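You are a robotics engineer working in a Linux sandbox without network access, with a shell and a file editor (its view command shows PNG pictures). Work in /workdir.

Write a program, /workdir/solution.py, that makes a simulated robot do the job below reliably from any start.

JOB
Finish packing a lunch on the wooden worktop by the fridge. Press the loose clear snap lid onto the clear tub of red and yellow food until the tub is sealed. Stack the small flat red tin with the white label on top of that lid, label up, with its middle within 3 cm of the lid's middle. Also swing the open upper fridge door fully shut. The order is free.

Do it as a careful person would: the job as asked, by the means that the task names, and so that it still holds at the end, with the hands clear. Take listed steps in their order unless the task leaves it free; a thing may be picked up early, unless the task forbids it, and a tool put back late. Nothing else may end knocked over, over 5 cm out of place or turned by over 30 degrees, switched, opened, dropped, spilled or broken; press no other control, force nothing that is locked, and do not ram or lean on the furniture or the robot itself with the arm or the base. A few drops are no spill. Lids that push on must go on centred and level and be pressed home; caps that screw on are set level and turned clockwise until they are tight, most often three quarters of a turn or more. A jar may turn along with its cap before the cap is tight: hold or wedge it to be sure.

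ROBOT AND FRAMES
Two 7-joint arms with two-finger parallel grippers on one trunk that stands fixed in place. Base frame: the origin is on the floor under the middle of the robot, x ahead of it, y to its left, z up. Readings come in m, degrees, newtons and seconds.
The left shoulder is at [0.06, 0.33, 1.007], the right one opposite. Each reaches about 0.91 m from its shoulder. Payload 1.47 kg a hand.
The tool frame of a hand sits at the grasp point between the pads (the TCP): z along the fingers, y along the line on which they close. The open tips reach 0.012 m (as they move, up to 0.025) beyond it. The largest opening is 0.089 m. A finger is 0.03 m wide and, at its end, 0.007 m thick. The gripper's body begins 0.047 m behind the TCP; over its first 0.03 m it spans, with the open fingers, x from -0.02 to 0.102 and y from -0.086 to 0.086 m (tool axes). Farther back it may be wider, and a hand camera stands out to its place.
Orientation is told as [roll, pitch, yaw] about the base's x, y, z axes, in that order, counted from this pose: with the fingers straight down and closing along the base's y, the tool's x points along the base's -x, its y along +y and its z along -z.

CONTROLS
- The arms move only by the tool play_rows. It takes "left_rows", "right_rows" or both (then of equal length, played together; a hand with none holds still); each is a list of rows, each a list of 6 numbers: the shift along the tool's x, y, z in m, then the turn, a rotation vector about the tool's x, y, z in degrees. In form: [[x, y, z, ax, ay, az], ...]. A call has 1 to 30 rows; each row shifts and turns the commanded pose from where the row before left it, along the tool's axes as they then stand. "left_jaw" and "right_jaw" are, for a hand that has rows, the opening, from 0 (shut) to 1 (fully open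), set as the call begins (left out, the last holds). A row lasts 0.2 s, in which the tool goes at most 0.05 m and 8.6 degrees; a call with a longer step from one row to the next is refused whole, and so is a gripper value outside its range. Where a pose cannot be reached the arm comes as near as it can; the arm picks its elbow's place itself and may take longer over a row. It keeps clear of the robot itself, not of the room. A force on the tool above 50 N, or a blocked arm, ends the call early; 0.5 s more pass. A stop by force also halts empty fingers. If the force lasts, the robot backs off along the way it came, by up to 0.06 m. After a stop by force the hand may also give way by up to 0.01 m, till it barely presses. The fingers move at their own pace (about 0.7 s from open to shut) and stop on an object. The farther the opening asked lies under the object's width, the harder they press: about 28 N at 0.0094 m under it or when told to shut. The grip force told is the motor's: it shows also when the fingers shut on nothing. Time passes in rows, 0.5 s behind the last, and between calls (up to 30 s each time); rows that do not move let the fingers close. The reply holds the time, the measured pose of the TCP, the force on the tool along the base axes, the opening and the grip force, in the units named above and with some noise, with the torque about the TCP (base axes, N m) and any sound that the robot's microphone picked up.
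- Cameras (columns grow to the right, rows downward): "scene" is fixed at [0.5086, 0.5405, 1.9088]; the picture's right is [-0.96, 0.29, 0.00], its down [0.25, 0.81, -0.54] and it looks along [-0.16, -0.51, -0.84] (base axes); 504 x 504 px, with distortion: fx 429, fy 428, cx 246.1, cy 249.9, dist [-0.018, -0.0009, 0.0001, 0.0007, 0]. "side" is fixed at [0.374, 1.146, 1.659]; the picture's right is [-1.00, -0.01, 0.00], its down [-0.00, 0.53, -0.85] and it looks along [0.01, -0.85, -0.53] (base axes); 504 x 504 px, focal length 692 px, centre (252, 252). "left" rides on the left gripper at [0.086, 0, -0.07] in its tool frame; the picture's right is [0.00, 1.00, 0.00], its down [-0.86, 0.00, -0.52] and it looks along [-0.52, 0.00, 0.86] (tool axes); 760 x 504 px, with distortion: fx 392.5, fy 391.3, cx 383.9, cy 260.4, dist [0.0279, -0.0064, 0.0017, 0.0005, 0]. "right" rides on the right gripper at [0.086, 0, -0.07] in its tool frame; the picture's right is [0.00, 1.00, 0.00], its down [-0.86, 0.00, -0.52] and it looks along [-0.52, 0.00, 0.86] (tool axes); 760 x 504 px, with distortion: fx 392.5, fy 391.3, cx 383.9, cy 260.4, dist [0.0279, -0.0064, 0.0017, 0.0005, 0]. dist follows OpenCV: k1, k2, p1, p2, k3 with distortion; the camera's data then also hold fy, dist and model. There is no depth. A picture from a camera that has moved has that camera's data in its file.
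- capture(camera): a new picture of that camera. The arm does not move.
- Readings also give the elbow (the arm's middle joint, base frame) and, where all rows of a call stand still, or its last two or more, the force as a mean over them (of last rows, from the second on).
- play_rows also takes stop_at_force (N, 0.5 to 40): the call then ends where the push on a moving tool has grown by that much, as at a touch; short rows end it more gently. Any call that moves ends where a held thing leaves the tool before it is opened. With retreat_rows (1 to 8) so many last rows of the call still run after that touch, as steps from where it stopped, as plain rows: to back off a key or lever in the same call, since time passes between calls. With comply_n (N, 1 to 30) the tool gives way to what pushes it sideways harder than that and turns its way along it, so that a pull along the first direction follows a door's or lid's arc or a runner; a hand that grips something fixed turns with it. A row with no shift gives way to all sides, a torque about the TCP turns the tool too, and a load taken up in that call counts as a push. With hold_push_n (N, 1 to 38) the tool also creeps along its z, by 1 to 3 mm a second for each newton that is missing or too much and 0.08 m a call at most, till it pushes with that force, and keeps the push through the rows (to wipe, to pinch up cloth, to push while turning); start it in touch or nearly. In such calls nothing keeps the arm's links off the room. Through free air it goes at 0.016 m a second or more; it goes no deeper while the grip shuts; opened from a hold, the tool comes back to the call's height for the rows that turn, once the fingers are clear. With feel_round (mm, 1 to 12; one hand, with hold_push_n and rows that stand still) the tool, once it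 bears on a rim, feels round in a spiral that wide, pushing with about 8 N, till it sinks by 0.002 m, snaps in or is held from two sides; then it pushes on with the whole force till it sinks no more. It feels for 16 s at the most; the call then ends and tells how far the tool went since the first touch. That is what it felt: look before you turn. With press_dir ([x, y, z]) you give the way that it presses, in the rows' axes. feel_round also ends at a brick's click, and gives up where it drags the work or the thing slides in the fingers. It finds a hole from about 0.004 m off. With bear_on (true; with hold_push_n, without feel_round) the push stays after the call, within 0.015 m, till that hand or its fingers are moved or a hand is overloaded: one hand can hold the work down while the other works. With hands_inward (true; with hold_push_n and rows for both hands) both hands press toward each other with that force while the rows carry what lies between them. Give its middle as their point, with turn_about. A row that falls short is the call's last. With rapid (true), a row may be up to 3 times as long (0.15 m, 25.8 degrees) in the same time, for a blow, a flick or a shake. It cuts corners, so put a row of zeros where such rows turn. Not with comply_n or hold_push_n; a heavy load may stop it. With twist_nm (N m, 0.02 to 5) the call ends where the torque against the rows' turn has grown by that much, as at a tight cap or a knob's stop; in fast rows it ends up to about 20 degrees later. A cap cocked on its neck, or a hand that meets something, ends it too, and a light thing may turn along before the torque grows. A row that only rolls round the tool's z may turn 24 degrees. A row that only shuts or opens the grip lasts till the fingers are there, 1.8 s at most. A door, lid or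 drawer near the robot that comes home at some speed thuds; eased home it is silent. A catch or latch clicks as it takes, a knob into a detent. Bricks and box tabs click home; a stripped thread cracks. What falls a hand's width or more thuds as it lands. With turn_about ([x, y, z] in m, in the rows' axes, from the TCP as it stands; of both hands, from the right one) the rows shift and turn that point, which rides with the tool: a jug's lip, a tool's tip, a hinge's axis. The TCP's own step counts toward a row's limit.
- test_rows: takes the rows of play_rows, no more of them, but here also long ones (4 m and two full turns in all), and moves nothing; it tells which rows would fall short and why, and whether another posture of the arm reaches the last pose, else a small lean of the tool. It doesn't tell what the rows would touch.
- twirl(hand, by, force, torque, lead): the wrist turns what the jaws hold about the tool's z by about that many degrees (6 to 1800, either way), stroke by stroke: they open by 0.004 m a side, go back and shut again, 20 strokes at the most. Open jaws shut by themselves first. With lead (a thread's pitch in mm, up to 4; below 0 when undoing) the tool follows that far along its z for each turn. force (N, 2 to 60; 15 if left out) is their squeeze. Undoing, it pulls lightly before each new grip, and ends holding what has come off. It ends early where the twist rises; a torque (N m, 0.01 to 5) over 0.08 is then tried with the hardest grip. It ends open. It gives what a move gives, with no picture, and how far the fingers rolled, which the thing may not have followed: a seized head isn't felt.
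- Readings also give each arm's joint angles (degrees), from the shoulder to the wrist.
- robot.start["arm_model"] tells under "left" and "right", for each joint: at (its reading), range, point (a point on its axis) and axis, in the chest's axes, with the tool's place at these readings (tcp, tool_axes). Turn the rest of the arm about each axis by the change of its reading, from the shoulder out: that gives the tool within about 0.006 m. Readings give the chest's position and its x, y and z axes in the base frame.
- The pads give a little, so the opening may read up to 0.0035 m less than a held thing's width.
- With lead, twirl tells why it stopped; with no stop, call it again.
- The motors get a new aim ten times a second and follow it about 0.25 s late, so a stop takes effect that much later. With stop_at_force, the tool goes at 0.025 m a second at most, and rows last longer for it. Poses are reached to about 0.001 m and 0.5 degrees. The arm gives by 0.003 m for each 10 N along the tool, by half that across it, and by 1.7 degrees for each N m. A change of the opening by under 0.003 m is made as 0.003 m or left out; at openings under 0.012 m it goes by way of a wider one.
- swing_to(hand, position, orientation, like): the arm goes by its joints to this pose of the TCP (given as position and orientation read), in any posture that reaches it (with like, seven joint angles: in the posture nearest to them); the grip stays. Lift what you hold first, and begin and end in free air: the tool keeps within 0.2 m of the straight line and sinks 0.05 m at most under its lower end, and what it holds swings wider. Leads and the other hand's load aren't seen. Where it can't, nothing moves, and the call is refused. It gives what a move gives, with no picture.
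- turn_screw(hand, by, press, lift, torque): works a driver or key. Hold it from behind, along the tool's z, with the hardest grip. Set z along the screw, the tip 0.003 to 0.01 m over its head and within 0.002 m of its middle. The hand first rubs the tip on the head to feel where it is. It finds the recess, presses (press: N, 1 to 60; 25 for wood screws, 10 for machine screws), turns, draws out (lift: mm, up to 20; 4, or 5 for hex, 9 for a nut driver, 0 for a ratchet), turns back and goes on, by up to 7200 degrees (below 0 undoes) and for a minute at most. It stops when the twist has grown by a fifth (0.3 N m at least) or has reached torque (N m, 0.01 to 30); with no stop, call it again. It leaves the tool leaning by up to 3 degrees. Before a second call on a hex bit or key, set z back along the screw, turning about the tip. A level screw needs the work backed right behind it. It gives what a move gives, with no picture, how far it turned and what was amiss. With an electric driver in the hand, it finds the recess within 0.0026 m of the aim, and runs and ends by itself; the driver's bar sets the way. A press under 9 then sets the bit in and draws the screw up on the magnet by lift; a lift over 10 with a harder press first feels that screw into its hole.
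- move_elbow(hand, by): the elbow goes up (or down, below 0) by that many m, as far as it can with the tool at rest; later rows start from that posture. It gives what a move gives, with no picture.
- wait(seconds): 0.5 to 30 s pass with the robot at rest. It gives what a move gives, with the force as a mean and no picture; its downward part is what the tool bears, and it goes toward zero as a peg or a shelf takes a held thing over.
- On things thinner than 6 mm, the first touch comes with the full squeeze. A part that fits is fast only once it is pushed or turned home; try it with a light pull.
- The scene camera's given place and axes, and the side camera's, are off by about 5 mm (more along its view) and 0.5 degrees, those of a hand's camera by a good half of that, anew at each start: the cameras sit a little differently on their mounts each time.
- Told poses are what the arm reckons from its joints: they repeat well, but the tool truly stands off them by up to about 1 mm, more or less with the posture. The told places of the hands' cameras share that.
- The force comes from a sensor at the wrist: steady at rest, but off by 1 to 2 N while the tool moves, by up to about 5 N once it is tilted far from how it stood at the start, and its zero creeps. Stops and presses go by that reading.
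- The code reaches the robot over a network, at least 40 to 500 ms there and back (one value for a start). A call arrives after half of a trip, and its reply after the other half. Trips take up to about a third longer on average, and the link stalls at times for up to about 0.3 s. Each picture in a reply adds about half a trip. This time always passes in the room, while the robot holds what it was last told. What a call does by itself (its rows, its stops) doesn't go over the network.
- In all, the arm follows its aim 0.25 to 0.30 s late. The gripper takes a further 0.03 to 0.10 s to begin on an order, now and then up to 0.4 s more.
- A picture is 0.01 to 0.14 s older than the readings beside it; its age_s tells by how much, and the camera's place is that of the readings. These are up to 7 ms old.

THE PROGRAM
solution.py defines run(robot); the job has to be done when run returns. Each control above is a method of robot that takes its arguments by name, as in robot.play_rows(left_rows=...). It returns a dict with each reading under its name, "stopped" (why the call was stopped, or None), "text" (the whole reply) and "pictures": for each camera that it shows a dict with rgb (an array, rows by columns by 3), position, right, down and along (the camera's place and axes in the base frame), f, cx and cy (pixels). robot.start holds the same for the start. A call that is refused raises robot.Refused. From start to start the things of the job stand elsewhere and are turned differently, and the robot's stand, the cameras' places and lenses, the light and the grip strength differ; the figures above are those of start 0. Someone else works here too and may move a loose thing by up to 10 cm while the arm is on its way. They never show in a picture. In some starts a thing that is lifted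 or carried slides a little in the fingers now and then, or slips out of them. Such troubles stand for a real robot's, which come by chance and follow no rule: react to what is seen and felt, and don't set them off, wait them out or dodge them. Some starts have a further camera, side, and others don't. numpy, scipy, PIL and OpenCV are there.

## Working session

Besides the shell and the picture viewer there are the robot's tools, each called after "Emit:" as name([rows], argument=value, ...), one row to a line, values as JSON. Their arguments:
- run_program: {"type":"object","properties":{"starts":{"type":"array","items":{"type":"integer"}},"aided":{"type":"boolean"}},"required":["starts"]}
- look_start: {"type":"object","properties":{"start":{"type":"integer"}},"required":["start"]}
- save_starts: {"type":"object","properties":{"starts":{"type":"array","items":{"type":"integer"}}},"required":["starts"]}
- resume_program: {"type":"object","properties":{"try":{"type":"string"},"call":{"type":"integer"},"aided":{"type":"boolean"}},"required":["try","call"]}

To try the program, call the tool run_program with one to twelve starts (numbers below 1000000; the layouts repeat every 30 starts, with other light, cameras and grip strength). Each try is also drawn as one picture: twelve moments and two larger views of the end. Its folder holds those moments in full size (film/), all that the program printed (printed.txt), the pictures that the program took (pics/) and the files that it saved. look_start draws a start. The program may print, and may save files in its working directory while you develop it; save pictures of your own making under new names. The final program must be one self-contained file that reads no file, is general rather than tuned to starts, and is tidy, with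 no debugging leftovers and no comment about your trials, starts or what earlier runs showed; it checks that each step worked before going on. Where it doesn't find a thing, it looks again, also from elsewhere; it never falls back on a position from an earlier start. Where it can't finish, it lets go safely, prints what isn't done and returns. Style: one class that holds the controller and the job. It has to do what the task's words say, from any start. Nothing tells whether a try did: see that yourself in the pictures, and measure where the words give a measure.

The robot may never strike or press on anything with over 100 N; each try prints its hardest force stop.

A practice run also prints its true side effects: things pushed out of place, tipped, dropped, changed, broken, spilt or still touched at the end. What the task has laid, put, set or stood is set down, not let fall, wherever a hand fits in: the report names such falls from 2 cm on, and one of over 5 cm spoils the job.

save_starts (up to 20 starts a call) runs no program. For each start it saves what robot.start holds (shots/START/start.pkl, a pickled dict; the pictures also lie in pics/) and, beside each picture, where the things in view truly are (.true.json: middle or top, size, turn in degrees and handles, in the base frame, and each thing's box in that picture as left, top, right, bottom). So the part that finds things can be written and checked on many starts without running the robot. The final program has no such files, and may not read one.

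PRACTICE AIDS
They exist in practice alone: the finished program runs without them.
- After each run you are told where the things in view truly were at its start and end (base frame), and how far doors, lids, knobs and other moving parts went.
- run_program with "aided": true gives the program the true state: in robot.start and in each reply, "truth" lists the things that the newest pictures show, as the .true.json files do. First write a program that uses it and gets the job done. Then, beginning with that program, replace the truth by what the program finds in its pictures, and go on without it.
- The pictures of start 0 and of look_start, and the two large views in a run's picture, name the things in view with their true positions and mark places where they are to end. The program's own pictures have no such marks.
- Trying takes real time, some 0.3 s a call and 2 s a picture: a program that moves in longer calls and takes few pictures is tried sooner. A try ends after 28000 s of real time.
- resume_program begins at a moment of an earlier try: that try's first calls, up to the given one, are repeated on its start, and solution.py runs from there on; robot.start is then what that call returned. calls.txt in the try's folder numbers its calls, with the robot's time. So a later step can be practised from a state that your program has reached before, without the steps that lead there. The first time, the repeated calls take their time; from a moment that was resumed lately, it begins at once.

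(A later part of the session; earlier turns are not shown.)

```bash
cd /workdir && ls && wc -l src/*.py && cat build.sh && cat src/a_head.py src/b_arm.py
```

```text
__pycache__
build.sh
dev
pics
runs
shots
solution.py
src
src_ctx3
start0
v
  204 src/a_head.py
  270 src/b_arm.py
   70 src/c_cam.py
  180 src/d_see.py
  185 src/e_look.py
  289 src/f_lid.py
  140 src/g_tin.py
 1338 total
#!/bin/sh
cd /workdir; (cat src/*.py | sed '/^def run(robot):/,$d'; cat dev/spy.py dev/${1:-w5}.py) > solution.py; python -m py_compile solution.py
"""Seal the food tub, stack the tin on it and shut the upper fridge door.

The lid is wider than the jaws, so both hands squeeze it between their
fingertips and lay it on the tub; one fingertip then rubs it into its seat
and presses it home.
Lengths are in metres and angles in degrees; poses are 4 x 4 matrices.
"""
import itertools

import cv2
import numpy as np
from scipy.ndimage import map_coordinates
from scipy.optimize import least_squares
from scipy.spatial.transform import Rotation

HANDS = ("left", "right")
UP = np.array([0.0, 0.0, 1.0])
DOWN = np.diag([1.0, -1.0, -1.0])
CAMERA_MOUNT = np.array([0.086, 0.0, -0.07])
OPENING = 0.089
COLUMN_SPHERES, FINGER_SPHERES = 6, 14    # the first and the last of those that cover an arm
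ELBOW_UP = np.array([0.0, 10.0, 0.0, 90.0, 0.0, 80.0, 0.0])

# Length, width and height of the things.
SIZE = {
    "lid": (0.180, 0.124, 0.0094),
    "tub": (0.171, 0.118, 0.053),
    "tin": (0.066, 0.046, 0.026),
    "roll": (0.160, 0.050, 0.045),
    "caddy": (0.128, 0.128, 0.074),
}

# What the cameras look for: half length and half width of an outline, its
# corner radius, its level above the thing's foot, and the mix of log red,
# green and blue that is greater inside it than around it.
WARM, PALE, GREEN, BLUE, WOOD = (1, 0, -1), (-1, 0, 1), (-1, 1, 0), (0, 0, 1), (1.5, 0, -1)
OUTLINE = {
    "worktop": (0.2063, 0.3232, 0.03, -0.0007, WOOD),
    "lid": (0.0899, 0.0620, 0.03, 0.008, PALE),
    "tub": (0.0807, 0.0554, 0.025, 0.030, WARM),      # the food's surface
    "tin": (0.0293, 0.0206, 0.005, 0.025, BLUE),      # the label
    "roll": (0.080, 0.026, 0.008, 0.024, GREEN),
    "caddy": (0.064, 0.064, 0.025, 0.072, WARM),      # its lid
}
# Seeking an outline: the grid's cell, the mix of colours and the least score that counts.
SEARCH = {
    "worktop": (0.006, WOOD, 0.15),
    "lid": (0.003, (-0.8, 0, 1), 0.25),
    "tub": (0.003, WARM, 0.3),
    "tin": (0.001, BLUE, 0.2),
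    "roll": (0.003, GREEN, 0.5),
    "caddy": (0.003, WARM, 0.25),
}
LEAST_SCORE = {name: score for name, (_, _, score) in SEARCH.items()}
# Sets of views over the worktop: the spot looked at, the camera's side and its slant.
SURVEY_VIEWS = [
    [(-0.035, -0.01, 180, 22), (-0.035, -0.01, 270, 16), (-0.035, -0.01, 0, 4)],
    [(-0.05, 0.15, 180, 12), (-0.05, 0.12, 0, 0), (-0.05, -0.15, 150, 20), (-0.05, -0.12, 60, 10)],
]

# The furniture's spans in the worktop's frame: origin in the middle of its
# top, x from the front edge toward the hob, y away from the fridge.
WORKTOP_HEIGHT = 0.9
WORKTOP = ((-0.207, 0.207), (-0.324, 0.324), (-0.9, 0.0))
FURNITURE = [
    ((-0.41, 0.4), (-1.07, -0.394), (-0.9, 1.0)),      # fridge
    ((0.20, 0.7), (-0.4, 0.6), (-0.9, 0.14)),          # hob and grill
    ((-1.5, -1.055), (-0.59, 1.2), (0.47, 1.3)),       # wall cupboards
    ((-1.7, -0.955), (-0.59, 1.2), (-0.9, 0.02)),      # counter behind the robot
]
HINGE = (-0.387, -1.0025)
AJAR = 16                 # up to this angle, the door is not told from its handle by sight
DOOR_VIEWS = [(55, 0.75, 55), (62, 0.85, 42)]     # the camera's side, distance and slant
# The door in its own frame: x from the hinge to the free edge, y outward.
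DOOR_WIDTH, DOOR_FACE, DOOR_BOTTOM = 0.582, 0.02, -0.22
DOOR = [
    ((0.0, DOOR_WIDTH), (-0.05, DOOR_FACE), (DOOR_BOTTOM, 0.95)),
    ((0.03, 0.55), (-0.16, -0.05), (DOOR_BOTTOM, 0.95)),     # shelves
    ((0.528, 0.558), (DOOR_FACE, 0.088), (-0.15, 0.2)),      # handle
]

# Holding the lid: the left hand is a fork with two contacts, the right one is shut.
LID_JAWS = {"left": 0.045, "right": 0.0}
LID_SIDE = {"left": 1, "right": -1}
LID_WAYS = {  # the wrist's lean along and across the squeeze, and the camera's side
    "left": list(itertools.product(((0, 0), (6, 0)), (0, 180))),
    "right": list(itertools.product(itertools.product((-3, -11, -19), (-35, -22, -10, 0, 10, 22, 35)), (90, 270))),
}
SEAT_HEIGHT = 0.0488      # of the lid's lower edge, lying loose on the tub
CARRY_HEIGHT = 0.085
SQUEEZE, PRESS = 11.0, 47.0
GIVE = 0.0004             # of an arm, per newton
TWIST_GIVE = 2.0          # of a wrist, per newton metre
NEARBY = sorted(itertools.product(np.arange(-0.16, 0.17, 0.02), repeat=2), key=np.linalg.norm)
TIN_PLAY = 0.012          # how much wider than the tin the jaws open


def shift(x=0.0, y=0.0, z=0.0):
    pose = np.eye(4)
    pose[:3, 3] = x, y, z
    return pose


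def turn(axis, degrees):
    pose = np.eye(4)
    pose[:3, :3] = Rotation.from_euler(axis, degrees, degrees=True).as_matrix()
    return pose


def flat(x, y, z, yaw):
    return shift(x, y, z) @ turn("z", yaw)


def yaw_of(pose):
    return np.degrees(np.arctan2(pose[..., 1, 0], pose[..., 0, 0]))


def heading(degrees):
    return np.array([np.cos(np.radians(degrees)), np.sin(np.radians(degrees))])


def wrap(degrees, period=360.0):
    return (degrees + period / 2) % period - period / 2


def apply(pose, points):
    return np.asarray(points) @ pose[:3, :3].T + pose[:3, 3]


def tool_pose(numbers):
    """Poses from (x, y, z, the wrist's lean toward x and y, the camera's side)."""
    numbers = np.asarray(numbers, float)
    rows = numbers.reshape(-1, 6)
    lean = Rotation.from_rotvec(np.c_[-rows[:, 4], rows[:, 3], 0 * rows[:, 3]], degrees=True)
    roll = Rotation.from_rotvec(np.outer(rows[:, 5], UP), degrees=True)
    poses = np.tile(np.eye(4), (len(rows), 1, 1))
    poses[:, :3, :3] = (lean * roll).as_matrix() @ DOWN
    poses[:, :3, 3] = rows[:, :3]
    return poses.reshape(numbers.shape[:-1] + (4, 4))


def tool_numbers(pose):
    """The inverse of tool_pose, for one pose."""
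    wrist = -pose[:3, 2]
    side = np.hypot(*wrist[:2])
    lean = wrist[:2] / max(side, 1e-9) * np.degrees(np.arctan2(side, wrist[2]))
    upright = np.linalg.inv(tool_pose([0, 0, 0, *lean, 0]) @ turn("x", 180)) @ pose
    return np.r_[pose[:3, 3], lean, yaw_of(upright)]


def step_between(a, b):
    """The row (shift and rotation vector in a's axes) that leads from a to b."""
    change = np.linalg.inv(a) @ b
    return np.r_[change[:3, 3], Rotation.from_matrix(change[:3, :3]).as_rotvec(degrees=True)]


def stepped(pose, row):
    change = shift(*row[:3])
    change[:3, :3] = Rotation.from_rotvec(row[3:], degrees=True).as_matrix()
    return pose @ change


def block(frame, spans):
    """A box as (pose of its middle, half sizes) from its spans in a frame."""
    spans = np.array(spans, float)
    return frame @ shift(*spans.mean(1)), np.ptp(spans, axis=1) / 2


def tip_reach(opening):
    """How far the fingertips stand beyond the TCP."""
    return float(np.interp(opening, [0, 0.03, 0.0535, 0.07, 0.08, 0.089],
                           [0.0246, 0.0246, 0.0225, 0.0192, 0.016, 0.012]))


def fingertips(opening):
    """Points that fill the fingers' ends, in the tool's frame."""
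    tip, half = tip_reach(opening), opening / 2 + 0.007
    return np.mgrid[-0.015:0.015:21j, -half:half:5j, tip - 0.012:tip:9j].reshape(3, -1).T


def raised(pose):
    """A thing's pose when it is lifted straight up for carrying."""
    return shift(z=WORKTOP_HEIGHT + CARRY_HEIGHT - pose[2, 3]) @ pose


def is_level(pose):
    return pose[2, 2] > 0.99


def best_of(pairs):
    """Of pairs of something and its score, the one that scores highest."""
    return max(pairs, key=lambda pair: pair[1])


def between(a, b, count):
    """Level poses from a (left out) to b, turning the shorter way."""
    return [flat(*(a[:3, 3] + share * (b[:3, 3] - a[:3, 3])), yaw_of(a) + share * wrap(yaw_of(b) - yaw_of(a)))
            for share in np.arange(1, count + 1) / count]


class Setback(Exception):
    """A step went wrong; it can be tried again after a fresh look."""


class LunchPacker:
    def __init__(self, robot):
        self.robot = robot
        self.state = dict(robot.start)
        self.heard = ""
        self.random = np.random.default_rng(0)
        self.arms = {hand: self.arm_model(hand) for hand in HANDS}
        self.mount = {camera: np.zeros(6) for camera in HANDS + ("scene",)}
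        self.worktop = None
        self.door_angle = None
        self.things = {}
        self.doubted = {}
        self.surveyed = False
        self.lid_handled = False

    # ------------------------------------------------------------ the arms

    def arm_model(self, hand):
        """Joint axes at the start, and spheres that cover each link."""
        told = self.state["arm_model"][hand]
        chest = shift(*self.state["chest position"])
        chest[:3, :3] = np.array(self.state["chest axes"]).T
        point = apply(chest, told["point"])
        axis = np.array(told["axis"]) @ chest[:3, :3].T
        axis /= np.linalg.norm(axis, axis=1, keepdims=True)
        tool = shift(*told["tcp"])
        tool[:3, :3] = np.array(told["tool_axes"]).T
        tool = chest @ tool
        fore = axis[4] * np.sign(axis[4] @ (point[4] - point[3]))
        upper = point[2] - point[1]
        capsules = [  # link, both ends, radius, number of spheres
            (0, point[0] - 0.25 * UP, point[0], 0.068, 4),
            (1, point[1] - 0.04 * axis[1], point[1] + 0.07 * axis[1], 0.075, 2),
            (2, point[1] + 0.25 * upper + 0.04 * axis[1], point[1] + 0.5 * upper, 0.062, 2),
            (3, point[1] + 0.7 * upper, point[3], 0.06, 2),
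            (4, point[3] - 0.06 * axis[3], point[4] - 0.25 * fore - 0.02 * axis[3], 0.058, 3),
            (5, point[4] - 0.21 * fore, point[4] - 0.16 * fore, 0.052, 2),
            (5, point[4] - 0.1 * fore + 0.03 * axis[5], point[4] + 0.065 * axis[5], 0.048, 3),
            (6, point[4], apply(tool, [0, 0, -0.247]), 0.052, 2),
            (7, apply(tool, [0, 0, -0.2]), apply(tool, [0, 0, -0.12]), 0.044, 3),
        ]
        spheres = [(link, *centre, radius + 0.012) for link, a, b, radius, count in capsules
                   for centre in np.linspace(a, b, count)]
        for *centre, radius in [(0, 0.025, -0.085, 0.033), (0, -0.025, -0.085, 0.033),
                                (0.086, 0, -0.078, 0.025), (0.055, 0, -0.11, 0.018),
                                (-0.05, 0.022, -0.115, 0.027), (-0.05, -0.022, -0.115, 0.027)]:
            spheres.append((7, *apply(tool, centre), radius + 0.005))
        spheres = np.array(spheres)
        return dict(at=np.array(told["at"], float), limits=np.array(told["range"], float),
                    point=point, axis=axis, tool=tool, link=spheres[:, 0].astype(int),
                    centre=spheres[:, 1:4], radius=spheres[:, 4])

    def links(self, hand, joints):
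        """How each link has moved since the start: N x 8 poses for N postures."""
        arm = self.arms[hand]
        angles = np.radians(joints - arm["at"])
        own = np.tile(np.eye(4), angles.shape + (1, 1))
        spin = Rotation.from_rotvec((angles[..., None] * arm["axis"]).reshape(-1, 3))
        own[..., :3, :3] = spin.as_matrix().reshape(angles.shape + (3, 3))
        own[..., :3, 3] = arm["point"] - np.einsum("njab,jb->nja", own[..., :3, :3], arm["point"])
        moved = [np.broadcast_to(np.eye(4), (len(joints), 4, 4))]
        for joint in range(7):
            moved.append(moved[-1] @ own[:, joint])
        return np.stack(moved, 1)

    def follow(self, hand, joints, paths):
        """Postures along N x K poses, and which of the N paths the arm can follow."""
        arm = self.arms[hand]
        joints = np.broadcast_to(joints, (len(paths), 7))
        low, high = arm["limits"].T
        postures, able = [], np.ones(len(paths), bool)
        for goal in paths.transpose(1, 0, 2, 3):
            for _ in range(4):
                moved = self.links(hand, joints)
                tool = moved[:, 7] @ arm["tool"]
                spin = Rotation.from_matrix(goal[:, :3, :3] @ tool[:, :3, :3].transpose(0, 2, 1))
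                error = np.c_[goal[:, :3, 3] - tool[:, :3, 3], 0.3 * spin.as_rotvec()]
                axis = np.einsum("njab,jb->nja", moved[:, :7, :3, :3], arm["axis"])
                point = np.einsum("njab,jb->nja", moved[:, :7, :3, :3], arm["point"]) + moved[:, :7, :3, 3]
                lever = np.concatenate([np.cross(axis, tool[:, None, :3, 3] - point), 0.3 * axis], 2)
                change = np.degrees(lever @ np.linalg.solve(
                    lever.transpose(0, 2, 1) @ lever + 1e-4 * np.eye(6), error[..., None]))[..., 0]
                change /= np.maximum(1, np.abs(change).max(1, keepdims=True) / 20)
                joints = np.clip(joints + change, low, high)
            able &= np.linalg.norm(error, axis=1) < 0.002
            able &= np.minimum(joints - low, high - joints).min(1) > 3
            able &= np.linalg.norm(point[:, 4] - point[:, 1], axis=1) < 0.632
            postures.append(joints)
        return np.stack(postures, 1), able

    def postures(self, hand, paths):
        """As follow, but beginning in the elbow-up posture at each path's first pose."""
        arm = self.arms[hand]
        first = paths[:, 0]
        joints = np.tile(ELBOW_UP, (len(paths), 1))
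        start = (self.links(hand, joints)[:, 7] @ arm["tool"])[:, :2, 3] - arm["point"][0, :2]
        end = (first @ shift(z=-0.3))[:, :2, 3] - arm["point"][0, :2]
        swing = np.degrees(np.arctan2(end[:, 1], end[:, 0]) - np.arctan2(start[:, 1], start[:, 0]))
        joints[:, 0] += wrap(swing) * np.sign(arm["axis"][0, 2])
        tool = self.links(hand, joints)[:, 7] @ arm["tool"]
        lead = np.array([tool_pose(np.r_[tool_numbers(goal)[:5], tool_numbers(now)[5]]) for goal, now in zip(first, tool)])
        joints = self.follow(hand, joints, np.repeat(lead[:, None], 3, 1))[0][:, -1]
        roll = yaw_of(np.linalg.inv(lead) @ first) * np.sign(arm["axis"][6] @ arm["tool"][:3, 2])
        joints[:, 6] = wrap(joints[:, 6] + roll)
        return self.follow(hand, joints, paths)

    def body(self, hand, postures, opening):
        """Spheres (x, y, z, radius) that cover the arm, its fingers last."""
        arm = self.arms[hand]
        moved = self.links(hand, postures.reshape(-1, 7))
        half, tip = opening / 2, tip_reach(opening)
        fingers = np.array([(x, side * (half + out), z, radius) for side in (-1, 1) for x, out, z, radius in [
            (0, 0.014, tip - 0.072, 0.026), (0, 0.008, tip - 0.043, 0.019),
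            (-0.008, 0.004, tip - 0.022, 0.01), (0.008, 0.004, tip - 0.022, 0.01),
            (-0.01, 0.003, tip - 0.005, 0.007), (0, 0.003, tip - 0.005, 0.007),
            (0.01, 0.003, tip - 0.005, 0.007)]])
        link = np.r_[arm["link"], [7] * len(fingers)]
        centre = np.r_[arm["centre"], apply(arm["tool"], fingers[:, :3])]
        moved = moved[:, link]
        centre = np.einsum("nsab,sb->nsa", moved[..., :3, :3], centre) + moved[..., :3, 3]
        radius = np.broadcast_to(np.r_[arm["radius"], fingers[:, 3]], centre.shape[:2])
        return np.dstack([centre, radius]).reshape(postures.shape[:-1] + (-1, 4))

    def body_now(self, hand):
        return self.body(hand, self.joints(hand), self.state[hand + "_opening"])

    def door_frame(self, angle):
        """The door's frame; its y axis points out of the outer face."""
        return self.worktop @ flat(*HINGE, 0, 90 + angle)

    def obstacles(self, without=(), only=None):
        boxes = [("furniture", block(self.worktop, spans)) for spans in FURNITURE]
        boxes.append(("worktop", block(self.worktop, WORKTOP)))
        if self.door_angle is not None:
            boxes += [("door", block(self.door_frame(self.door_angle), spans)) for spans in DOOR]
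        boxes += [(name, (pose @ shift(z=SIZE[name][2] / 2), np.array(SIZE[name]) / 2))
                  for name, pose in self.things.items()]
        return [box for name, box in boxes if name not in without and only in (None, name)]

    @staticmethod
    def room_gap(body, boxes, first=COLUMN_SPHERES):
        """The least distance between the boxes and a body's spheres, by default from its upper arm on."""
        body = body[..., first:, :]
        gap = np.full(body.shape[:-1], np.inf)
        for pose, half in boxes:
            out = np.abs((body[..., :3] - pose[:3, 3]) @ pose[:3, :3]) - half
            gap = np.minimum(gap, np.linalg.norm(np.maximum(out, 0), axis=-1) + np.minimum(out.max(-1), 0))
        return (gap - body[..., 3]).min(-1)

    @staticmethod
    def body_gap(a, b):
        """The least distance between two bodies."""
        square = ((a[..., :, None, :3] ** 2).sum(-1) + (b[..., None, :, :3] ** 2).sum(-1)
                  - 2 * a[..., :3] @ np.swapaxes(b[..., :3], -1, -2))
        return (np.sqrt(np.maximum(square, 0)) - a[..., :, None, 3] - b[..., None, :, 3]).min((-1, -2))

    def own_gap(self, hand, body):
        """The least distance from a hand to its own arm's column and upper arm."""
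        link = self.arms[hand]["link"]
        return self.body_gap(body[..., :np.sum(link <= 2), :], body[..., np.sum(link <= 5):, :])

    # -------------------------------------------------------------- moving

    def pose(self, hand):
        pose = shift(*self.state[hand + "_position"])
        spin = Rotation.from_euler("xyz", self.state[hand + "_orientation"], degrees=True)
        pose[:3, :3] = spin.as_matrix() @ np.diag([-1.0, 1.0, -1.0])
        return pose

    def joints(self, hand):
        return np.array(self.state[hand + "_joint angles"], float)

    def force(self, hand):
        return np.array(self.state[hand + "_contact_force"], float)

    def call(self, control, **arguments):
        """Runs a control, keeps its readings and tells why it stopped, if it did."""
        reply = getattr(self.robot, control)(**arguments)
        self.state.update(reply)
        self.heard += str(reply.get("heard") or "")
        return reply["stopped"]

    def move(self, paths, stride=0.04, jaws=None, rest=1, **options):
        """Takes each hand through its list of poses, the hands keeping step."""
        last = {hand: self.pose(hand) for hand in paths}
        rows = {hand: [] for hand in paths}
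        for goals in zip(*paths.values()):
            steps = [step_between(last[hand], goal) for hand, goal in zip(paths, goals)]
            count = max(max(np.linalg.norm(step[:3]) / stride, np.linalg.norm(step[3:]) / 8) for step in steps)
            count = max(1, int(np.ceil(count)))
            for hand, step in zip(paths, steps):
                way = [stepped(last[hand], step * k / count) for k in range(count + 1)]
                rows[hand] += [step_between(a, b).tolist() for a, b in zip(way, way[1:])]
                last[hand] = way[-1]
        for hand in paths:
            rows[hand] += [[0.0] * 6] * rest
        options.update({hand + "_jaw": float(opening / OPENING) for hand, opening in (jaws or {}).items()})
        for first in range(0, len(rows[hand]), 30):
            stopped = self.call("play_rows", **options,
                                **{hand + "_rows": rows[hand][first:first + 30] for hand in paths})
            if stopped:
                return stopped
        return None

    def set_jaw(self, hand, opening):
        if abs(self.state[hand + "_opening"] - opening) > 0.002:
            self.move({hand: [self.pose(hand)]}, jaws={hand: opening}, rest=4)

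    def lower(self, hand, free, further):
        """Lowers a hand through free air and then on until it touches; tells whether it did."""
        if free:
            self.move({hand: [shift(z=-free) @ self.pose(hand)]}, stride=0.015)
        return bool(self.move({hand: [shift(z=-further) @ self.pose(hand)]}, stride=0.004, stop_at_force=3))

    def find_route(self, hand, goal):
        """Postures that lead to the posture `goal`, clear of the room and the other arm; or None."""
        other, boxes = self.body_now(HANDS[hand == "left"]), self.obstacles()

        def gaps(postures):
            body = self.body(hand, postures, self.state[hand + "_opening"])
            return np.min([self.room_gap(body, boxes), self.body_gap(body, other) + 0.015,
                           self.own_gap(hand, body) + 0.02], axis=0)

        line = np.linspace(self.joints(hand), goal, 4)
        wanted = min(0.03, gaps(line[[0, -1]]).min() - 0.002)
        low, high = self.arms[hand]["limits"].T
        best, best_merit, best_gap = line, -np.inf, -np.inf
        for count, spread in [(1, 0)] + [(80, spread) for spread in (10, 25, 25, 10, 40, 25, 10, 5)]:
            corners = np.repeat(best[None], count, 0)
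            corners[:, 1:3] += self.random.normal(0, spread, (count, 2, 7)) * [1, 1, 0.3, 1, 0.5, 1, 1]
            corners[:, 1:3] = np.clip(corners[:, 1:3], low + 5, high - 5)
            ways = np.linspace(corners[:, :-1], corners[:, 1:], 14, axis=2)
            gap = gaps(ways).reshape(count, -1)
            length = np.linalg.norm(np.diff(corners, axis=1), axis=2).sum(1)
            merit = np.minimum(gap.min(1), wanted) + np.minimum(gap, 0.03).mean(1) - 3e-5 * length
            if merit.max() > best_merit:
                best, best_merit, best_gap = corners[merit.argmax()], merit.max(), gap[merit.argmax()].min()
            if best_gap >= wanted:
                return best[[-1]] if count == 1 else best[1:]
        return best[1:] if best_gap >= min(wanted, 0.003) else None

    def swing(self, hand, posture):
        """Goes to a posture along the straight line in joint space, in moderate pieces."""
        start = self.joints(hand)
        pieces = int(np.abs((posture - start) * [1, 1, 1, 1, 1, 1, 0.5]).max() // 50) + 1
        for joints in np.linspace(start, posture, pieces + 1)[1:]:
            pose = self.links(hand, joints[None])[0, 7] @ self.arms[hand]["tool"]
            spin = Rotation.from_matrix(pose[:3, :3] @ np.diag([-1.0, 1.0, -1.0]))
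            if self.call("swing_to", hand=hand, position=pose[:3, 3].tolist(), like=joints.tolist(),
                         orientation=spin.as_euler("xyz", degrees=True).tolist()):
                raise Setback(f"the {hand} arm met something on its way")

    def travel(self, hand, *goals):
        """Goes through free air to the first of the poses that can be reached; tells whether it did."""
        postures, able = self.postures(hand, np.array(goals)[:, None])
        for goal in postures[able, 0]:
            body = self.body(hand, goal, self.state[hand + "_opening"])
            if self.room_gap(body, self.obstacles()) < 0 or self.own_gap(hand, body) < -0.015:
                continue
            for _ in range(2):
                route = self.find_route(hand, goal)
                if route is None:
                    break
                try:
                    for posture in route:
                        self.swing(hand, posture)
                    return True
                except self.robot.Refused:
                    continue
        return False
```

```bash
cd /workdir && cat src/c_cam.py src/d_see.py
```

```text
    # ------------------------------------------------------------- cameras

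    def camera_pose(self, picture, mount=None):
        """Where a picture was taken from, with the camera's mount corrected."""
        pose = shift(*picture["position"])
        pose[:3, :3] = np.array([picture["right"], picture["down"], picture["along"]]).T
        return stepped(pose, self.mount[picture["camera"]] if mount is None else mount)

    @staticmethod
    def lens(picture):
        matrix = np.array([[picture["f"], 0, picture["cx"]],
                           [0, picture.get("fy", picture["f"]), picture["cy"]], [0, 0, 1.0]])
        return matrix, np.array(picture.get("dist", [0] * 5), float)

    def project(self, picture, points):
        """The pixels (column, row) of points; far outside for those out of view."""
        local = apply(np.linalg.inv(self.camera_pose(picture)), points)
        x, y = np.moveaxis(local[..., :2] / np.maximum(local[..., 2:], 1e-3), -1, 0)
        matrix, (k1, k2, p1, p2, k3) = self.lens(picture)
        square = np.minimum(x * x + y * y, 3.0)
        radial = 1 + square * (k1 + square * (k2 + square * k3))
        bent = np.stack([x * radial + 2 * p1 * x * y + p2 * (square + 2 * x * x),
                         y * radial + 2 * p2 * x * y + p1 * (square + 2 * y * y)], -1)
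        pixels = bent * np.diag(matrix)[:2] + matrix[:2, 2]
        pixels[local[..., 2] < 0.01] = -1e4
        return np.clip(pixels, -1e4, 1e4)

    def sample(self, picture, layer, points):
        """A layer's values where points appear; NaN where they are hidden."""
        where = np.moveaxis(self.project(picture, points), -1, 0)[::-1]
        values = map_coordinates(layer, where, order=1)
        return np.where(map_coordinates(picture["clear"], where, order=0) > 0, values, np.nan)

    def prepare(self, camera, picture):
        """Adds to a picture where the robot hides the view, and its log colours."""
        picture = dict(picture, camera=camera)
        clear = np.zeros(picture["rgb"].shape[:2], np.uint8)
        clear[3:-3, 3:-3] = 1
        inverse = np.linalg.inv(self.camera_pose(picture))
        for hand in HANDS:
            body = self.body_now(hand)
            if hand == camera:
                body = np.r_[body[:np.sum(self.arms[hand]["link"] <= 4)], body[-FINGER_SPHERES:]]
            if self.state[hand + "_grasp_force"] > 10 and self.state[hand + "_opening"] > 0.02:
                body = np.r_[body, [[*apply(self.pose(hand), [0, 0, 0.006]), 0.04]]]     # what it holds
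            for (column, row), depth, radius in zip(self.project(picture, body[:, :3]),
                                                    apply(inverse, body[:, :3])[:, 2], body[:, 3]):
                if depth > 0.03:
                    cv2.circle(clear, (int(column), int(row)), int(picture["f"] * radius / depth) + 3, 0, -1)
        picture["clear"] = clear
        picture["log"] = np.log(cv2.GaussianBlur(picture["rgb"].astype(np.float32), (0, 0), 0.7) + 10)
        return picture

    def capture(self, camera):
        return self.prepare(camera, self.robot.capture(camera=camera)["pictures"][camera])

    def glance(self, *hands):
        """Pictures from the scene camera and from these hands, as they stand."""
        return [self.capture(camera) for camera in ("scene", *hands)]

    def viewpoint(self, spot, side, distance, slant):
        """The tool pose whose camera stands on one side of a spot and looks at it.

        `slant` is the angle of the line of sight from the vertical; the spot
        appears above the picture's middle, clear of the fingers.
        """
        pose = tool_pose([0, 0, 0, *((slant - 24) * heading(side)), side])
        sight = np.r_[np.sin(np.radians(slant)) * heading(side), np.cos(np.radians(slant))]
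        return shift(*(spot + distance * sight - pose[:3, :3] @ CAMERA_MOUNT)) @ pose

    # -------------------------------------------------------------- seeing

    @staticmethod
    def layer(picture, mix):
        if mix not in picture:
            picture[mix] = picture["log"] @ np.array(mix, np.float32)
        return picture[mix]

    def beside_wood(self, picture):
        """A picture's log colours, counted from those of the worktop's wood."""
        if "wood" not in picture:
            spots = apply(self.worktop, np.mgrid[-0.19:0.19:20j, -0.3:0.3:30j, 0:0:1j].reshape(3, -1).T)
            colours = np.stack([self.sample(picture, picture["log"][..., k], spots) for k in range(3)], 1)
            colours = colours[np.nan_to_num(colours[:, 0], nan=np.inf) < np.log(255)]
            picture["wood"] = np.median(colours if len(colours) > 20 else picture["log"].reshape(-1, 3), axis=0)
        return picture["log"] - picture["wood"]

    def marker(self, name, picture):
        """The pixels whose colour tells a thing from the others, and the share it has of them."""
        if name == "worktop":
            colour = picture["log"] - np.median(picture["log"], axis=(0, 1))
            return (colour @ WARM > -0.2) & (colour[..., 0] > -0.3), 0.5
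        colour = self.beside_wood(picture)
        light, warm, red = colour.mean(2), colour @ WARM, -(colour @ GREEN)
        if name == "tin":
            paper = cv2.morphologyEx(light, cv2.MORPH_CLOSE, np.ones((9, 9), np.uint8))
            return (paper - light > 0.3) & (paper > -0.6) & (warm < -0.15) & (np.abs(red) < 0.3), 0.06
        return {"lid": ((warm < -0.08) & (light > -0.8) & (red > -0.4), 0.7),
                "tub": (red > 0.3, 0.2),
                "roll": (red < -0.5, 0.7),
                "caddy": ((warm > 0.25) & (red < 0.3), 0.7)}[name]

    @staticmethod
    def grid(name, reach, cell):
        """Points at an outline's level that hold it wherever it is within reach."""
        count = int((np.hypot(*OUTLINE[name][:2]) + reach) / cell) + 6
        span = np.arange(-count, count + 1) * cell
        return np.stack(np.meshgrid(span, span, [OUTLINE[name][3]]), -1)[:, :, 0]

    def top_view(self, pictures, layers, grid):
        """The mean of the pictures' layers on a grid; zero where none of them shows it."""
        values = np.array([self.sample(picture, layer.astype(np.float32), grid)
                           for picture, layer in zip(pictures, layers)])
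        return np.nansum(values, 0) / np.maximum(np.isfinite(values).sum(0), 1)

    def slopes(self, pictures, mix, grid):
        """Which way a mix of colours rises on a grid (faint slopes count little), and what is in view."""
        total = np.zeros(grid.shape, np.float32)
        for picture in pictures:
            values = self.sample(picture, self.layer(picture, mix), grid)
            slope = np.stack(np.gradient(cv2.GaussianBlur(values, (3, 3), 0)), -1)
            seen = np.isfinite(slope).all(-1, keepdims=True)
            slope = np.where(seen, slope, 0)
            size = np.linalg.norm(slope, axis=-1, keepdims=True)
            total += np.dstack([slope * size / (size ** 2 + 0.02 ** 2), seen])
        return total / np.maximum(total[..., 2:], 1)

    def food_shift(self, pictures):
        """The least shift of the tub that accounts for the bright food that pictures show beside the lid."""
        cell, tub = 0.005, self.things["tub"]
        grid = self.grid("tub", 0.1, cell).reshape(-1, 3) + tub[:3, 3]
        levels = WORKTOP_HEIGHT + np.linspace(0, 0.075, 16)
        sights = []
        for picture in pictures:
            colour = self.beside_wood(picture)
            red, yellow = colour @ (1, -1, 0), colour @ (0, 1, -1)
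            food = ((red - 0.3 * yellow > 0.32) | (yellow - np.abs(red) > 0.23)) & (colour[..., 0] > -0.8)
            eye = self.camera_pose(picture)[:3, 3]
            rays = grid[map_coordinates(food, self.project(picture, grid).T[::-1], order=0)] - eye
            points = eye + rays[:, None] * ((levels - eye[2]) / rays[:, 2:])[..., None]
            sights.append(np.insert(points, 3, 0.006, axis=2))
        sights = np.concatenate(sights)
        sights = sights[(self.room_gap(sights, self.obstacles(only="worktop"), 0) < 0)
                        & (self.room_gap(sights, self.obstacles(without=("worktop", "lid", "tub")), 0) > 0.005)]
        length, width, _, level, _ = OUTLINE["tub"]
        spans = (-length, length), (-width, width), (0, level)
        shifts = np.mgrid[-0.1:0.1:21j, -0.1:0.1:21j].reshape(2, -1).T
        stray = [np.sum(self.room_gap(sights, [block(shift(*offset) @ tub, spans)], 0) > 0) for offset in shifts]
        return shifts[np.argmin(np.multiply(stray, cell ** 2) + 0.0075 * np.linalg.norm(shifts, axis=1))]

    @staticmethod
    def best_match(name, slopes, grid, weight):
        """Slides an outline over a map of colour slopes: its best pose and score.

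        The map's third layer tells what was in view; a missing edge counts against it there.
        """
        length, width, corner, level, _ = OUTLINE[name]
        cell = grid[0, 1, 0] - grid[0, 0, 0]
        rim = int(np.hypot(length, width) / cell) + 5
        near = np.stack(np.meshgrid(*[np.arange(-rim, rim + 1) * cell] * 2), -1)
        weight = weight[rim:-rim, rim:-rim]
        best = (None, -1.0)
        for yaw in np.arange(0, 180, np.degrees(1.5 / rim)):
            out = np.abs(near @ turn("z", yaw)[:2, :2]) - [length - corner, width - corner]
            distance = np.linalg.norm(np.maximum(out, 0), axis=-1) + np.minimum(out.max(-1), 0) - corner
            template = np.stack(np.gradient(np.tanh(-distance / cell)), -1)
            size = np.linalg.norm(template, axis=-1)
            template = np.dstack([template, -0.25 * size]) / (0.75 * size.sum())
            scores = cv2.matchTemplate(slopes, template.astype(np.float32), cv2.TM_CCORR)
            _, score, _, (column, row) = cv2.minMaxLoc(scores * weight)
            if score > best[1]:
                best = (flat(*(grid[row + rim, column + rim] - level * UP), yaw), score)
        return best

    def search(self, name, pictures, middle, reach, trust=0.0, tilt=np.eye(4)):
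        """The pose near `middle` at which a thing fits best, and how well (up to 1).

        `trust` is how much an outline counts where the thing's own colours are not seen in it.
        """
        cell, mix, _ = SEARCH[name]
        plane, grid = shift(*middle) @ tilt, self.grid(name, reach, cell)
        marks, shares = zip(*[self.marker(name, picture) for picture in pictures])
        across = int(OUTLINE[name][1] / cell) * 2 - 1
        weight = cv2.blur(self.top_view(pictures, marks, apply(plane, grid)), (across, across)) / shares[0]
        pose, score = self.best_match(name, self.slopes(pictures, mix, apply(plane, grid)), grid, np.clip(weight, trust, 1))
        return plane @ pose, score

    def edges(self, name, pose, picture, reach):
        """Rays to where an outline's straight sides appear, with their normals and places on it."""
        length, width, corner, level, mix = OUTLINE[name]
        along = np.linspace(-1, 1, 25)
        points = np.concatenate([np.c_[0 * along + side * length, along * (width - corner)] for side in (-1, 1)]
                                + [np.c_[along * (length - corner), 0 * along + side * width] for side in (-1, 1)])
        normals = np.repeat([[-1.0, 0, 0], [1, 0, 0], [0, -1, 0], [0, 1, 0]], len(along), 0)
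        points = np.c_[points, np.full(len(points), level)]
        eye = apply(np.linalg.inv(pose), self.camera_pose(picture)[:3, 3]) - points
        offsets = np.arange(-reach, reach, 0.0004)
        lines = apply(pose, points[:, None] + offsets[:, None] * normals[:, None])
        fall = -np.gradient(self.sample(picture, self.layer(picture, mix), lines), axis=1)
        usable = np.isfinite(fall).all(1) & (eye[:, 2] > 0.03)
        if name in ("tub", "worktop"):  # not where the wall or the side is seen, too
            usable &= (eye * normals).sum(1) < 0.05 * eye[:, 2]
        fall = np.nan_to_num(fall)
        peak = fall.argmax(1)
        weight = np.maximum(fall - 0.5 * fall.max(1, keepdims=True), 0)
        weight *= np.abs(np.arange(len(offsets)) - peak[:, None]) <= 5
        usable &= (fall.max(1) > 0.008) & (peak > 1) & (peak < len(offsets) - 2)
        found = points + (weight @ offsets / np.maximum(weight.sum(1), 1e-9))[:, None] * normals
        rays = apply(np.linalg.inv(self.camera_pose(picture)) @ pose, found[usable])
        return rays, normals[usable], points[usable]

    def refine(self, poses, pictures, calibrate=None):
        """Fits the outlines of several things to the pictures, and one camera's mount with them.

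        Returns their poses and, for each, the share of its outline that was confirmed.
        """
        names, poses = list(poses), dict(poses)
        for reach in (0.012, 0.006, 0.0035):
            found = [(k, picture, *self.edges(name, poses[name], picture, reach))
                     for k, name in enumerate(names) for picture in pictures]

            def misfits(values):
                moves = values[6:].reshape(-1, 4)
                inverse = [np.linalg.inv(poses[name] @ flat(x, y, 0, yaw)) for name, (x, y, yaw, _) in zip(names, moves)]
                eyes = {id(picture): self.camera_pose(picture, values[:6] if picture["camera"] == calibrate else None)
                        for picture in pictures}
                gaps = []
                for k, picture, rays, normals, points in found:
                    eye = inverse[k] @ eyes[id(picture)]
                    sight = rays @ eye[:3, :3].T
                    hits = eye[:3, 3] + sight * ((points[:, 2] - eye[2, 3]) / sight[:, 2])[:, None]
                    gaps.append(((hits - points) * normals).sum(1) - moves[k, 3])
                return gaps

            def residuals(values):
                gaps = np.concatenate(misfits(values)) / (reach / 7)
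                prior = np.r_[[0.003] * 3, [0.35] * 3, [0.02, 0.02, 10, 0.0003] * len(names)]
                return np.r_[0.4 * np.sign(gaps) * np.sqrt(np.log1p(gaps ** 2)), values / prior]

            first = np.r_[self.mount.get(calibrate, np.zeros(6)), np.zeros(4 * len(names))]
            values = least_squares(residuals, first, x_scale="jac", max_nfev=15).x
            gaps = misfits(values)
            for name, (x, y, yaw, _) in zip(names, values[6:].reshape(-1, 4)):
                poses[name] = poses[name] @ flat(x, y, 0, yaw)
            if calibrate:
                self.mount[calibrate] = values[:6]
        confirmed = {name: set() for name in names}
        for (k, _, _, _, points), gap in zip(found, gaps):
            confirmed[names[k]] |= {tuple(point[:2]) for point in points[np.abs(gap) < 0.0012]}
        return poses, {name: len(points) / 100 for name, points in confirmed.items()}
```

```bash
cd /workdir && cat src/e_look.py
```

```text
    # ------------------------------------------------------------- looking

    def look(self, spot, side, distance, slant):
        """A picture of a spot from the left hand, as a list: empty if no view near that one is reached.

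        `side` is counted from the worktop's x axis.
        """
        self.set_jaw("left", 0)
        side += yaw_of(self.worktop)
        views = [self.viewpoint(spot, side + aside, distance + back, slant + steeper)
                 for back in (0, 0.05) for steeper in (0, -12, 12) for aside in (0, 25, -25, 50, -50)]
        return [self.capture("left")] if self.travel("left", *views) else []

    def set_worktop(self, pose):
        """Keeps the worktop's pose, with its x axis away from the robot."""
        self.worktop = pose if pose[:2, 0] @ pose[:2, 3] > 0 else pose @ turn("z", 180)

    def find_worktop(self):
        pictures = [self.prepare(camera, self.state["pictures"][camera]) for camera in ("scene", "left")]
        for _ in range(3):
            pose, score = self.search("worktop", pictures, [0.5, 0.1, WORKTOP_HEIGHT], 0.4)
            if score > LEAST_SCORE["worktop"]:
                return self.set_worktop(pose)
            self.move({"left": [shift(-0.05, 0, 0.02) @ self.pose("left") @ turn("z", -35)]})
            pictures += [self.capture("scene"), self.capture("left")]
        raise Setback("the worktop was not found")

    def covered(self):
        """Whether the lid lies on the tub."""
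        lid = self.things.get("lid")
        return lid is not None and is_level(lid) and lid[2, 3] > WORKTOP_HEIGHT + SEAT_HEIGHT / 2

    def note(self, **poses):
        """Keeps where things are; a covered tub goes with its lid."""
        self.things.update(poses)
        if self.covered():
            self.things["tub"] = shift(z=WORKTOP_HEIGHT - self.things["lid"][2, 3]) @ self.things["lid"]

    def find_leaning_lid(self, pictures):
        """The best pose and score for the lid with one edge on the worktop and the other on something."""
        rough, _ = self.search("lid", pictures, self.worktop[:3, 3] + SEAT_HEIGHT / 2 * UP, 0.36, trust=0.3)
        return best_of(self.search("lid", pictures, [*rough[:2, 3], WORKTOP_HEIGHT + 0.075 * heading(tilt)[1]],
                                   0.04, trust=0.6, tilt=turn("z", side) @ turn("y", tilt))
                       for tilt in (12, 24, 36) for side in range(0, 360, 45))

    def find_things(self, pictures):
        """Finds the things in pictures of the whole worktop, side by side or stacked; tells whether it found all."""
        middle = self.worktop[:3, 3]
        found = {name: self.search(name, pictures, middle, 0.36) for name in SIZE}
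        if self.lid_handled:
            found["lid"] = best_of([found["lid"], self.find_leaning_lid(pictures)])
            lid, score = self.search("lid", pictures, middle + SEAT_HEIGHT * UP, 0.36, trust=0.6)
            if score > found["lid"][1]:
                found["lid"] = found["tub"] = lid, score
                top = apply(lid, [0, 0, SIZE["lid"][2]])
                found["tin"] = best_of([found["tin"], self.search("tin", pictures, top, 0.07)])
        found = {name: pose for name, (pose, score) in found.items() if score > LEAST_SCORE[name]}
        self.note(**found)
        sharp = {name: pose for name, pose in found.items() if name in ("lid", "tin") or name == "tub" and not self.covered()}
        poses, _ = self.refine(dict(sharp, worktop=self.worktop), pictures, "left")
        self.worktop = poses.pop("worktop")
        self.note(**poses)
        self.align_scene(poses, pictures)
        return len(found) == len(SIZE)

    def align_scene(self, poses, pictures):
        """Corrects the scene camera's mount, so that it shows things where the hand's pictures do."""
        scene = self.capture("scene")
        seen, score = self.search("worktop", [scene], self.worktop[:3, 3], 0.04)
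        if score > LEAST_SCORE["worktop"]:
            eye = shift(*(self.worktop - seen)[:3, 3]) @ self.camera_pose(scene)
            self.mount["scene"] = step_between(self.camera_pose(scene, np.zeros(6)), eye)
            self.refine(dict(poses, worktop=self.worktop), pictures + [scene], "scene")

    def survey(self):
        """Looks over the whole worktop, and again from elsewhere if a thing is missing."""
        self.park("right")
        for views in SURVEY_VIEWS:
            pictures = [picture for x, y, side, slant in views
                        for picture in self.look(apply(self.worktop, [x, y, 0]), side, 0.40, slant)]
            if pictures:
                pose, score = self.search("worktop", pictures, self.worktop[:3, 3], 0.06)
                if score > LEAST_SCORE["worktop"]:
                    self.set_worktop(pose)
                self.surveyed = self.find_things(pictures)
                if self.surveyed:
                    return

    def measure(self, *names):
        """Measures things exactly, each from close by and from two sides."""
        for sides in ((0, 240), (0, 240), (120, 300)):
            close_ups = {}
            for name in names:
                if name not in self.things:
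                    raise Setback(f"the {name} was not found")
                spot = self.things[name][:3, 3] + OUTLINE[name][3] * UP
                close_ups[name] = [picture for side in sides for picture in self.look(spot, side, 0.22, 6)]
                sides = sides[::-1]
            if all([self.still_there(name, close_ups[name]) for name in names]):
                poses, confirmed = self.refine({name: self.things[name] for name in names},
                                               sum(close_ups.values(), []), "left")
                self.note(**poses)
                if min(confirmed.values()) > 0.5:
                    return
        raise Setback(f"the {' or the '.join(names)} could not be measured")

    def still_there(self, name, pictures, within=0.012):
        """Whether pictures show a thing where it was; if it is elsewhere, that is noted."""
        was = self.things[name]
        pose, score = self.search(name, pictures, was[:3, 3], 0.12, trust=0.3 if name == "tin" else 0.6)
        if (score > 0.1 and np.linalg.norm(pose[:2, 3] - was[:2, 3]) < within
                and abs(wrap(yaw_of(pose) - yaw_of(was), 180)) < 8):
            return True
        if score < LEAST_SCORE[name]:
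            raise Setback(f"the {name} is not to be seen where it was")
        self.note(**{name: pose})
        return False

    def doubt(self, name):
        """Whether to heed a sign that a thing has gone: not if it was measured again right there after the last."""
        was, self.doubted[name] = self.doubted.get(name), self.things[name]
        return was is None or np.linalg.norm(was[:2, 3] - self.things[name][:2, 3]) > 0.006

    # ------------------------------------------------------------ the door

    def see_door(self, views):
        """The angle at which the door's pale free end stands out from the dark floor; None if it is at most ajar."""
        angles = np.arange(AJAR, 80, 0.5)
        across = np.array([(DOOR_WIDTH - 0.04, -0.035), (DOOR_WIDTH - 0.015, -0.035),
                           (DOOR_WIDTH + 0.015, 0.012), (DOOR_WIDTH + 0.04, 0.012)])
        points = np.array([[(x, y, DOOR_BOTTOM + z) for z in np.linspace(0.02, 0.2, 10)] for x, y in across])
        points = np.array([apply(self.door_frame(angle), points) for angle in angles])
        spot = apply(self.door_frame(25), [DOOR_WIDTH, 0, DOOR_BOTTOM + 0.07])
        for picture in (picture for view in views for picture in self.look(spot, *view)):
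            light = self.sample(picture, picture["log"].mean(2), points)
            contrast = np.nan_to_num(light[:, :2].min(1) - light[:, 2:].max(1))
            contrast = np.clip(contrast, -0.5, 0.8).mean(1)
            if contrast.max() > 0.2:
                return float(angles[contrast > 0.8 * contrast.max()].mean())
        return None

    def door_path(self, angles):
        """The right hand's poses with its fingertips on the door's outer face at these angles."""
        ways = list(itertools.product((48, 58, 38), (175, 160, 190), (0, 180)))
        holds = [tool_pose([0, 0, 0, *(lean * heading(side)), side + camera]) @ shift(z=-tip_reach(0) - 0.006)
                 for lean, side, camera in ways]
        level = turn("z", yaw_of(self.worktop))
        spots = [shift(*apply(self.door_frame(angle), [0.535, DOOR_FACE, 0.24])) @ level for angle in angles]
        paths = np.array(spots)[None] @ np.array(holds)[:, None]
        postures, able = self.postures("right", paths)
        for path, body in zip(paths[able], self.body("right", postures[able], 0)[:, :, :-FINGER_SPHERES]):
            if min(self.room_gap(spheres, [block(self.door_frame(angle), spans) for spans in DOOR])
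                   for spheres, angle in zip(body, angles)) > 0.005:
                return list(path)
        raise Setback("the door's outer face is out of reach")

    def shut_door(self):
        angle = self.see_door(DOOR_VIEWS)
        if angle is None and self.door_angle is None:
            raise Setback("the open door was not found")
        self.door_angle = angle or AJAR
        path = self.door_path(np.r_[np.linspace(self.door_angle + 5, 5, 10), -1.5])
        self.set_jaw("right", 0)
        if not self.travel("right", path[0]):
            raise Setback("no way leads round the door")
        self.heard = ""
        self.move({"right": path[1:-1]}, stride=0.015)
        for force in (10, 25, 40):
            self.move({"right": path[-1:]}, stride=0.004, stop_at_force=force)
            if "click" in self.heard:
                break
        tip = apply(np.linalg.inv(self.door_frame(0)) @ self.pose("right"), [0, 0, tip_reach(0)])
        home = "click" in self.heard or tip[1] < DOOR_FACE + 0.012
        self.move({"right": [path[-2], path[-3]]}, stride=0.02)
        self.door_angle = 0.0
        self.park("right")
        if not home or self.see_door(DOOR_VIEWS[:1]):
            raise Setback("the door did not stay shut")

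    def park(self, hand):
        """Takes a hand to a place before its shoulder, out of the other's way."""
        shoulder = self.arms[hand]["point"][1]
        self.travel(hand, *[tool_pose([shoulder[0] + ahead, shoulder[1] + aside * LID_SIDE[hand], 1.17, 0, 0, side])
                            for ahead, aside in ((0.3, 0), (0.3, 0.1), (0.25, -0.1)) for side in (90, 270)])
```

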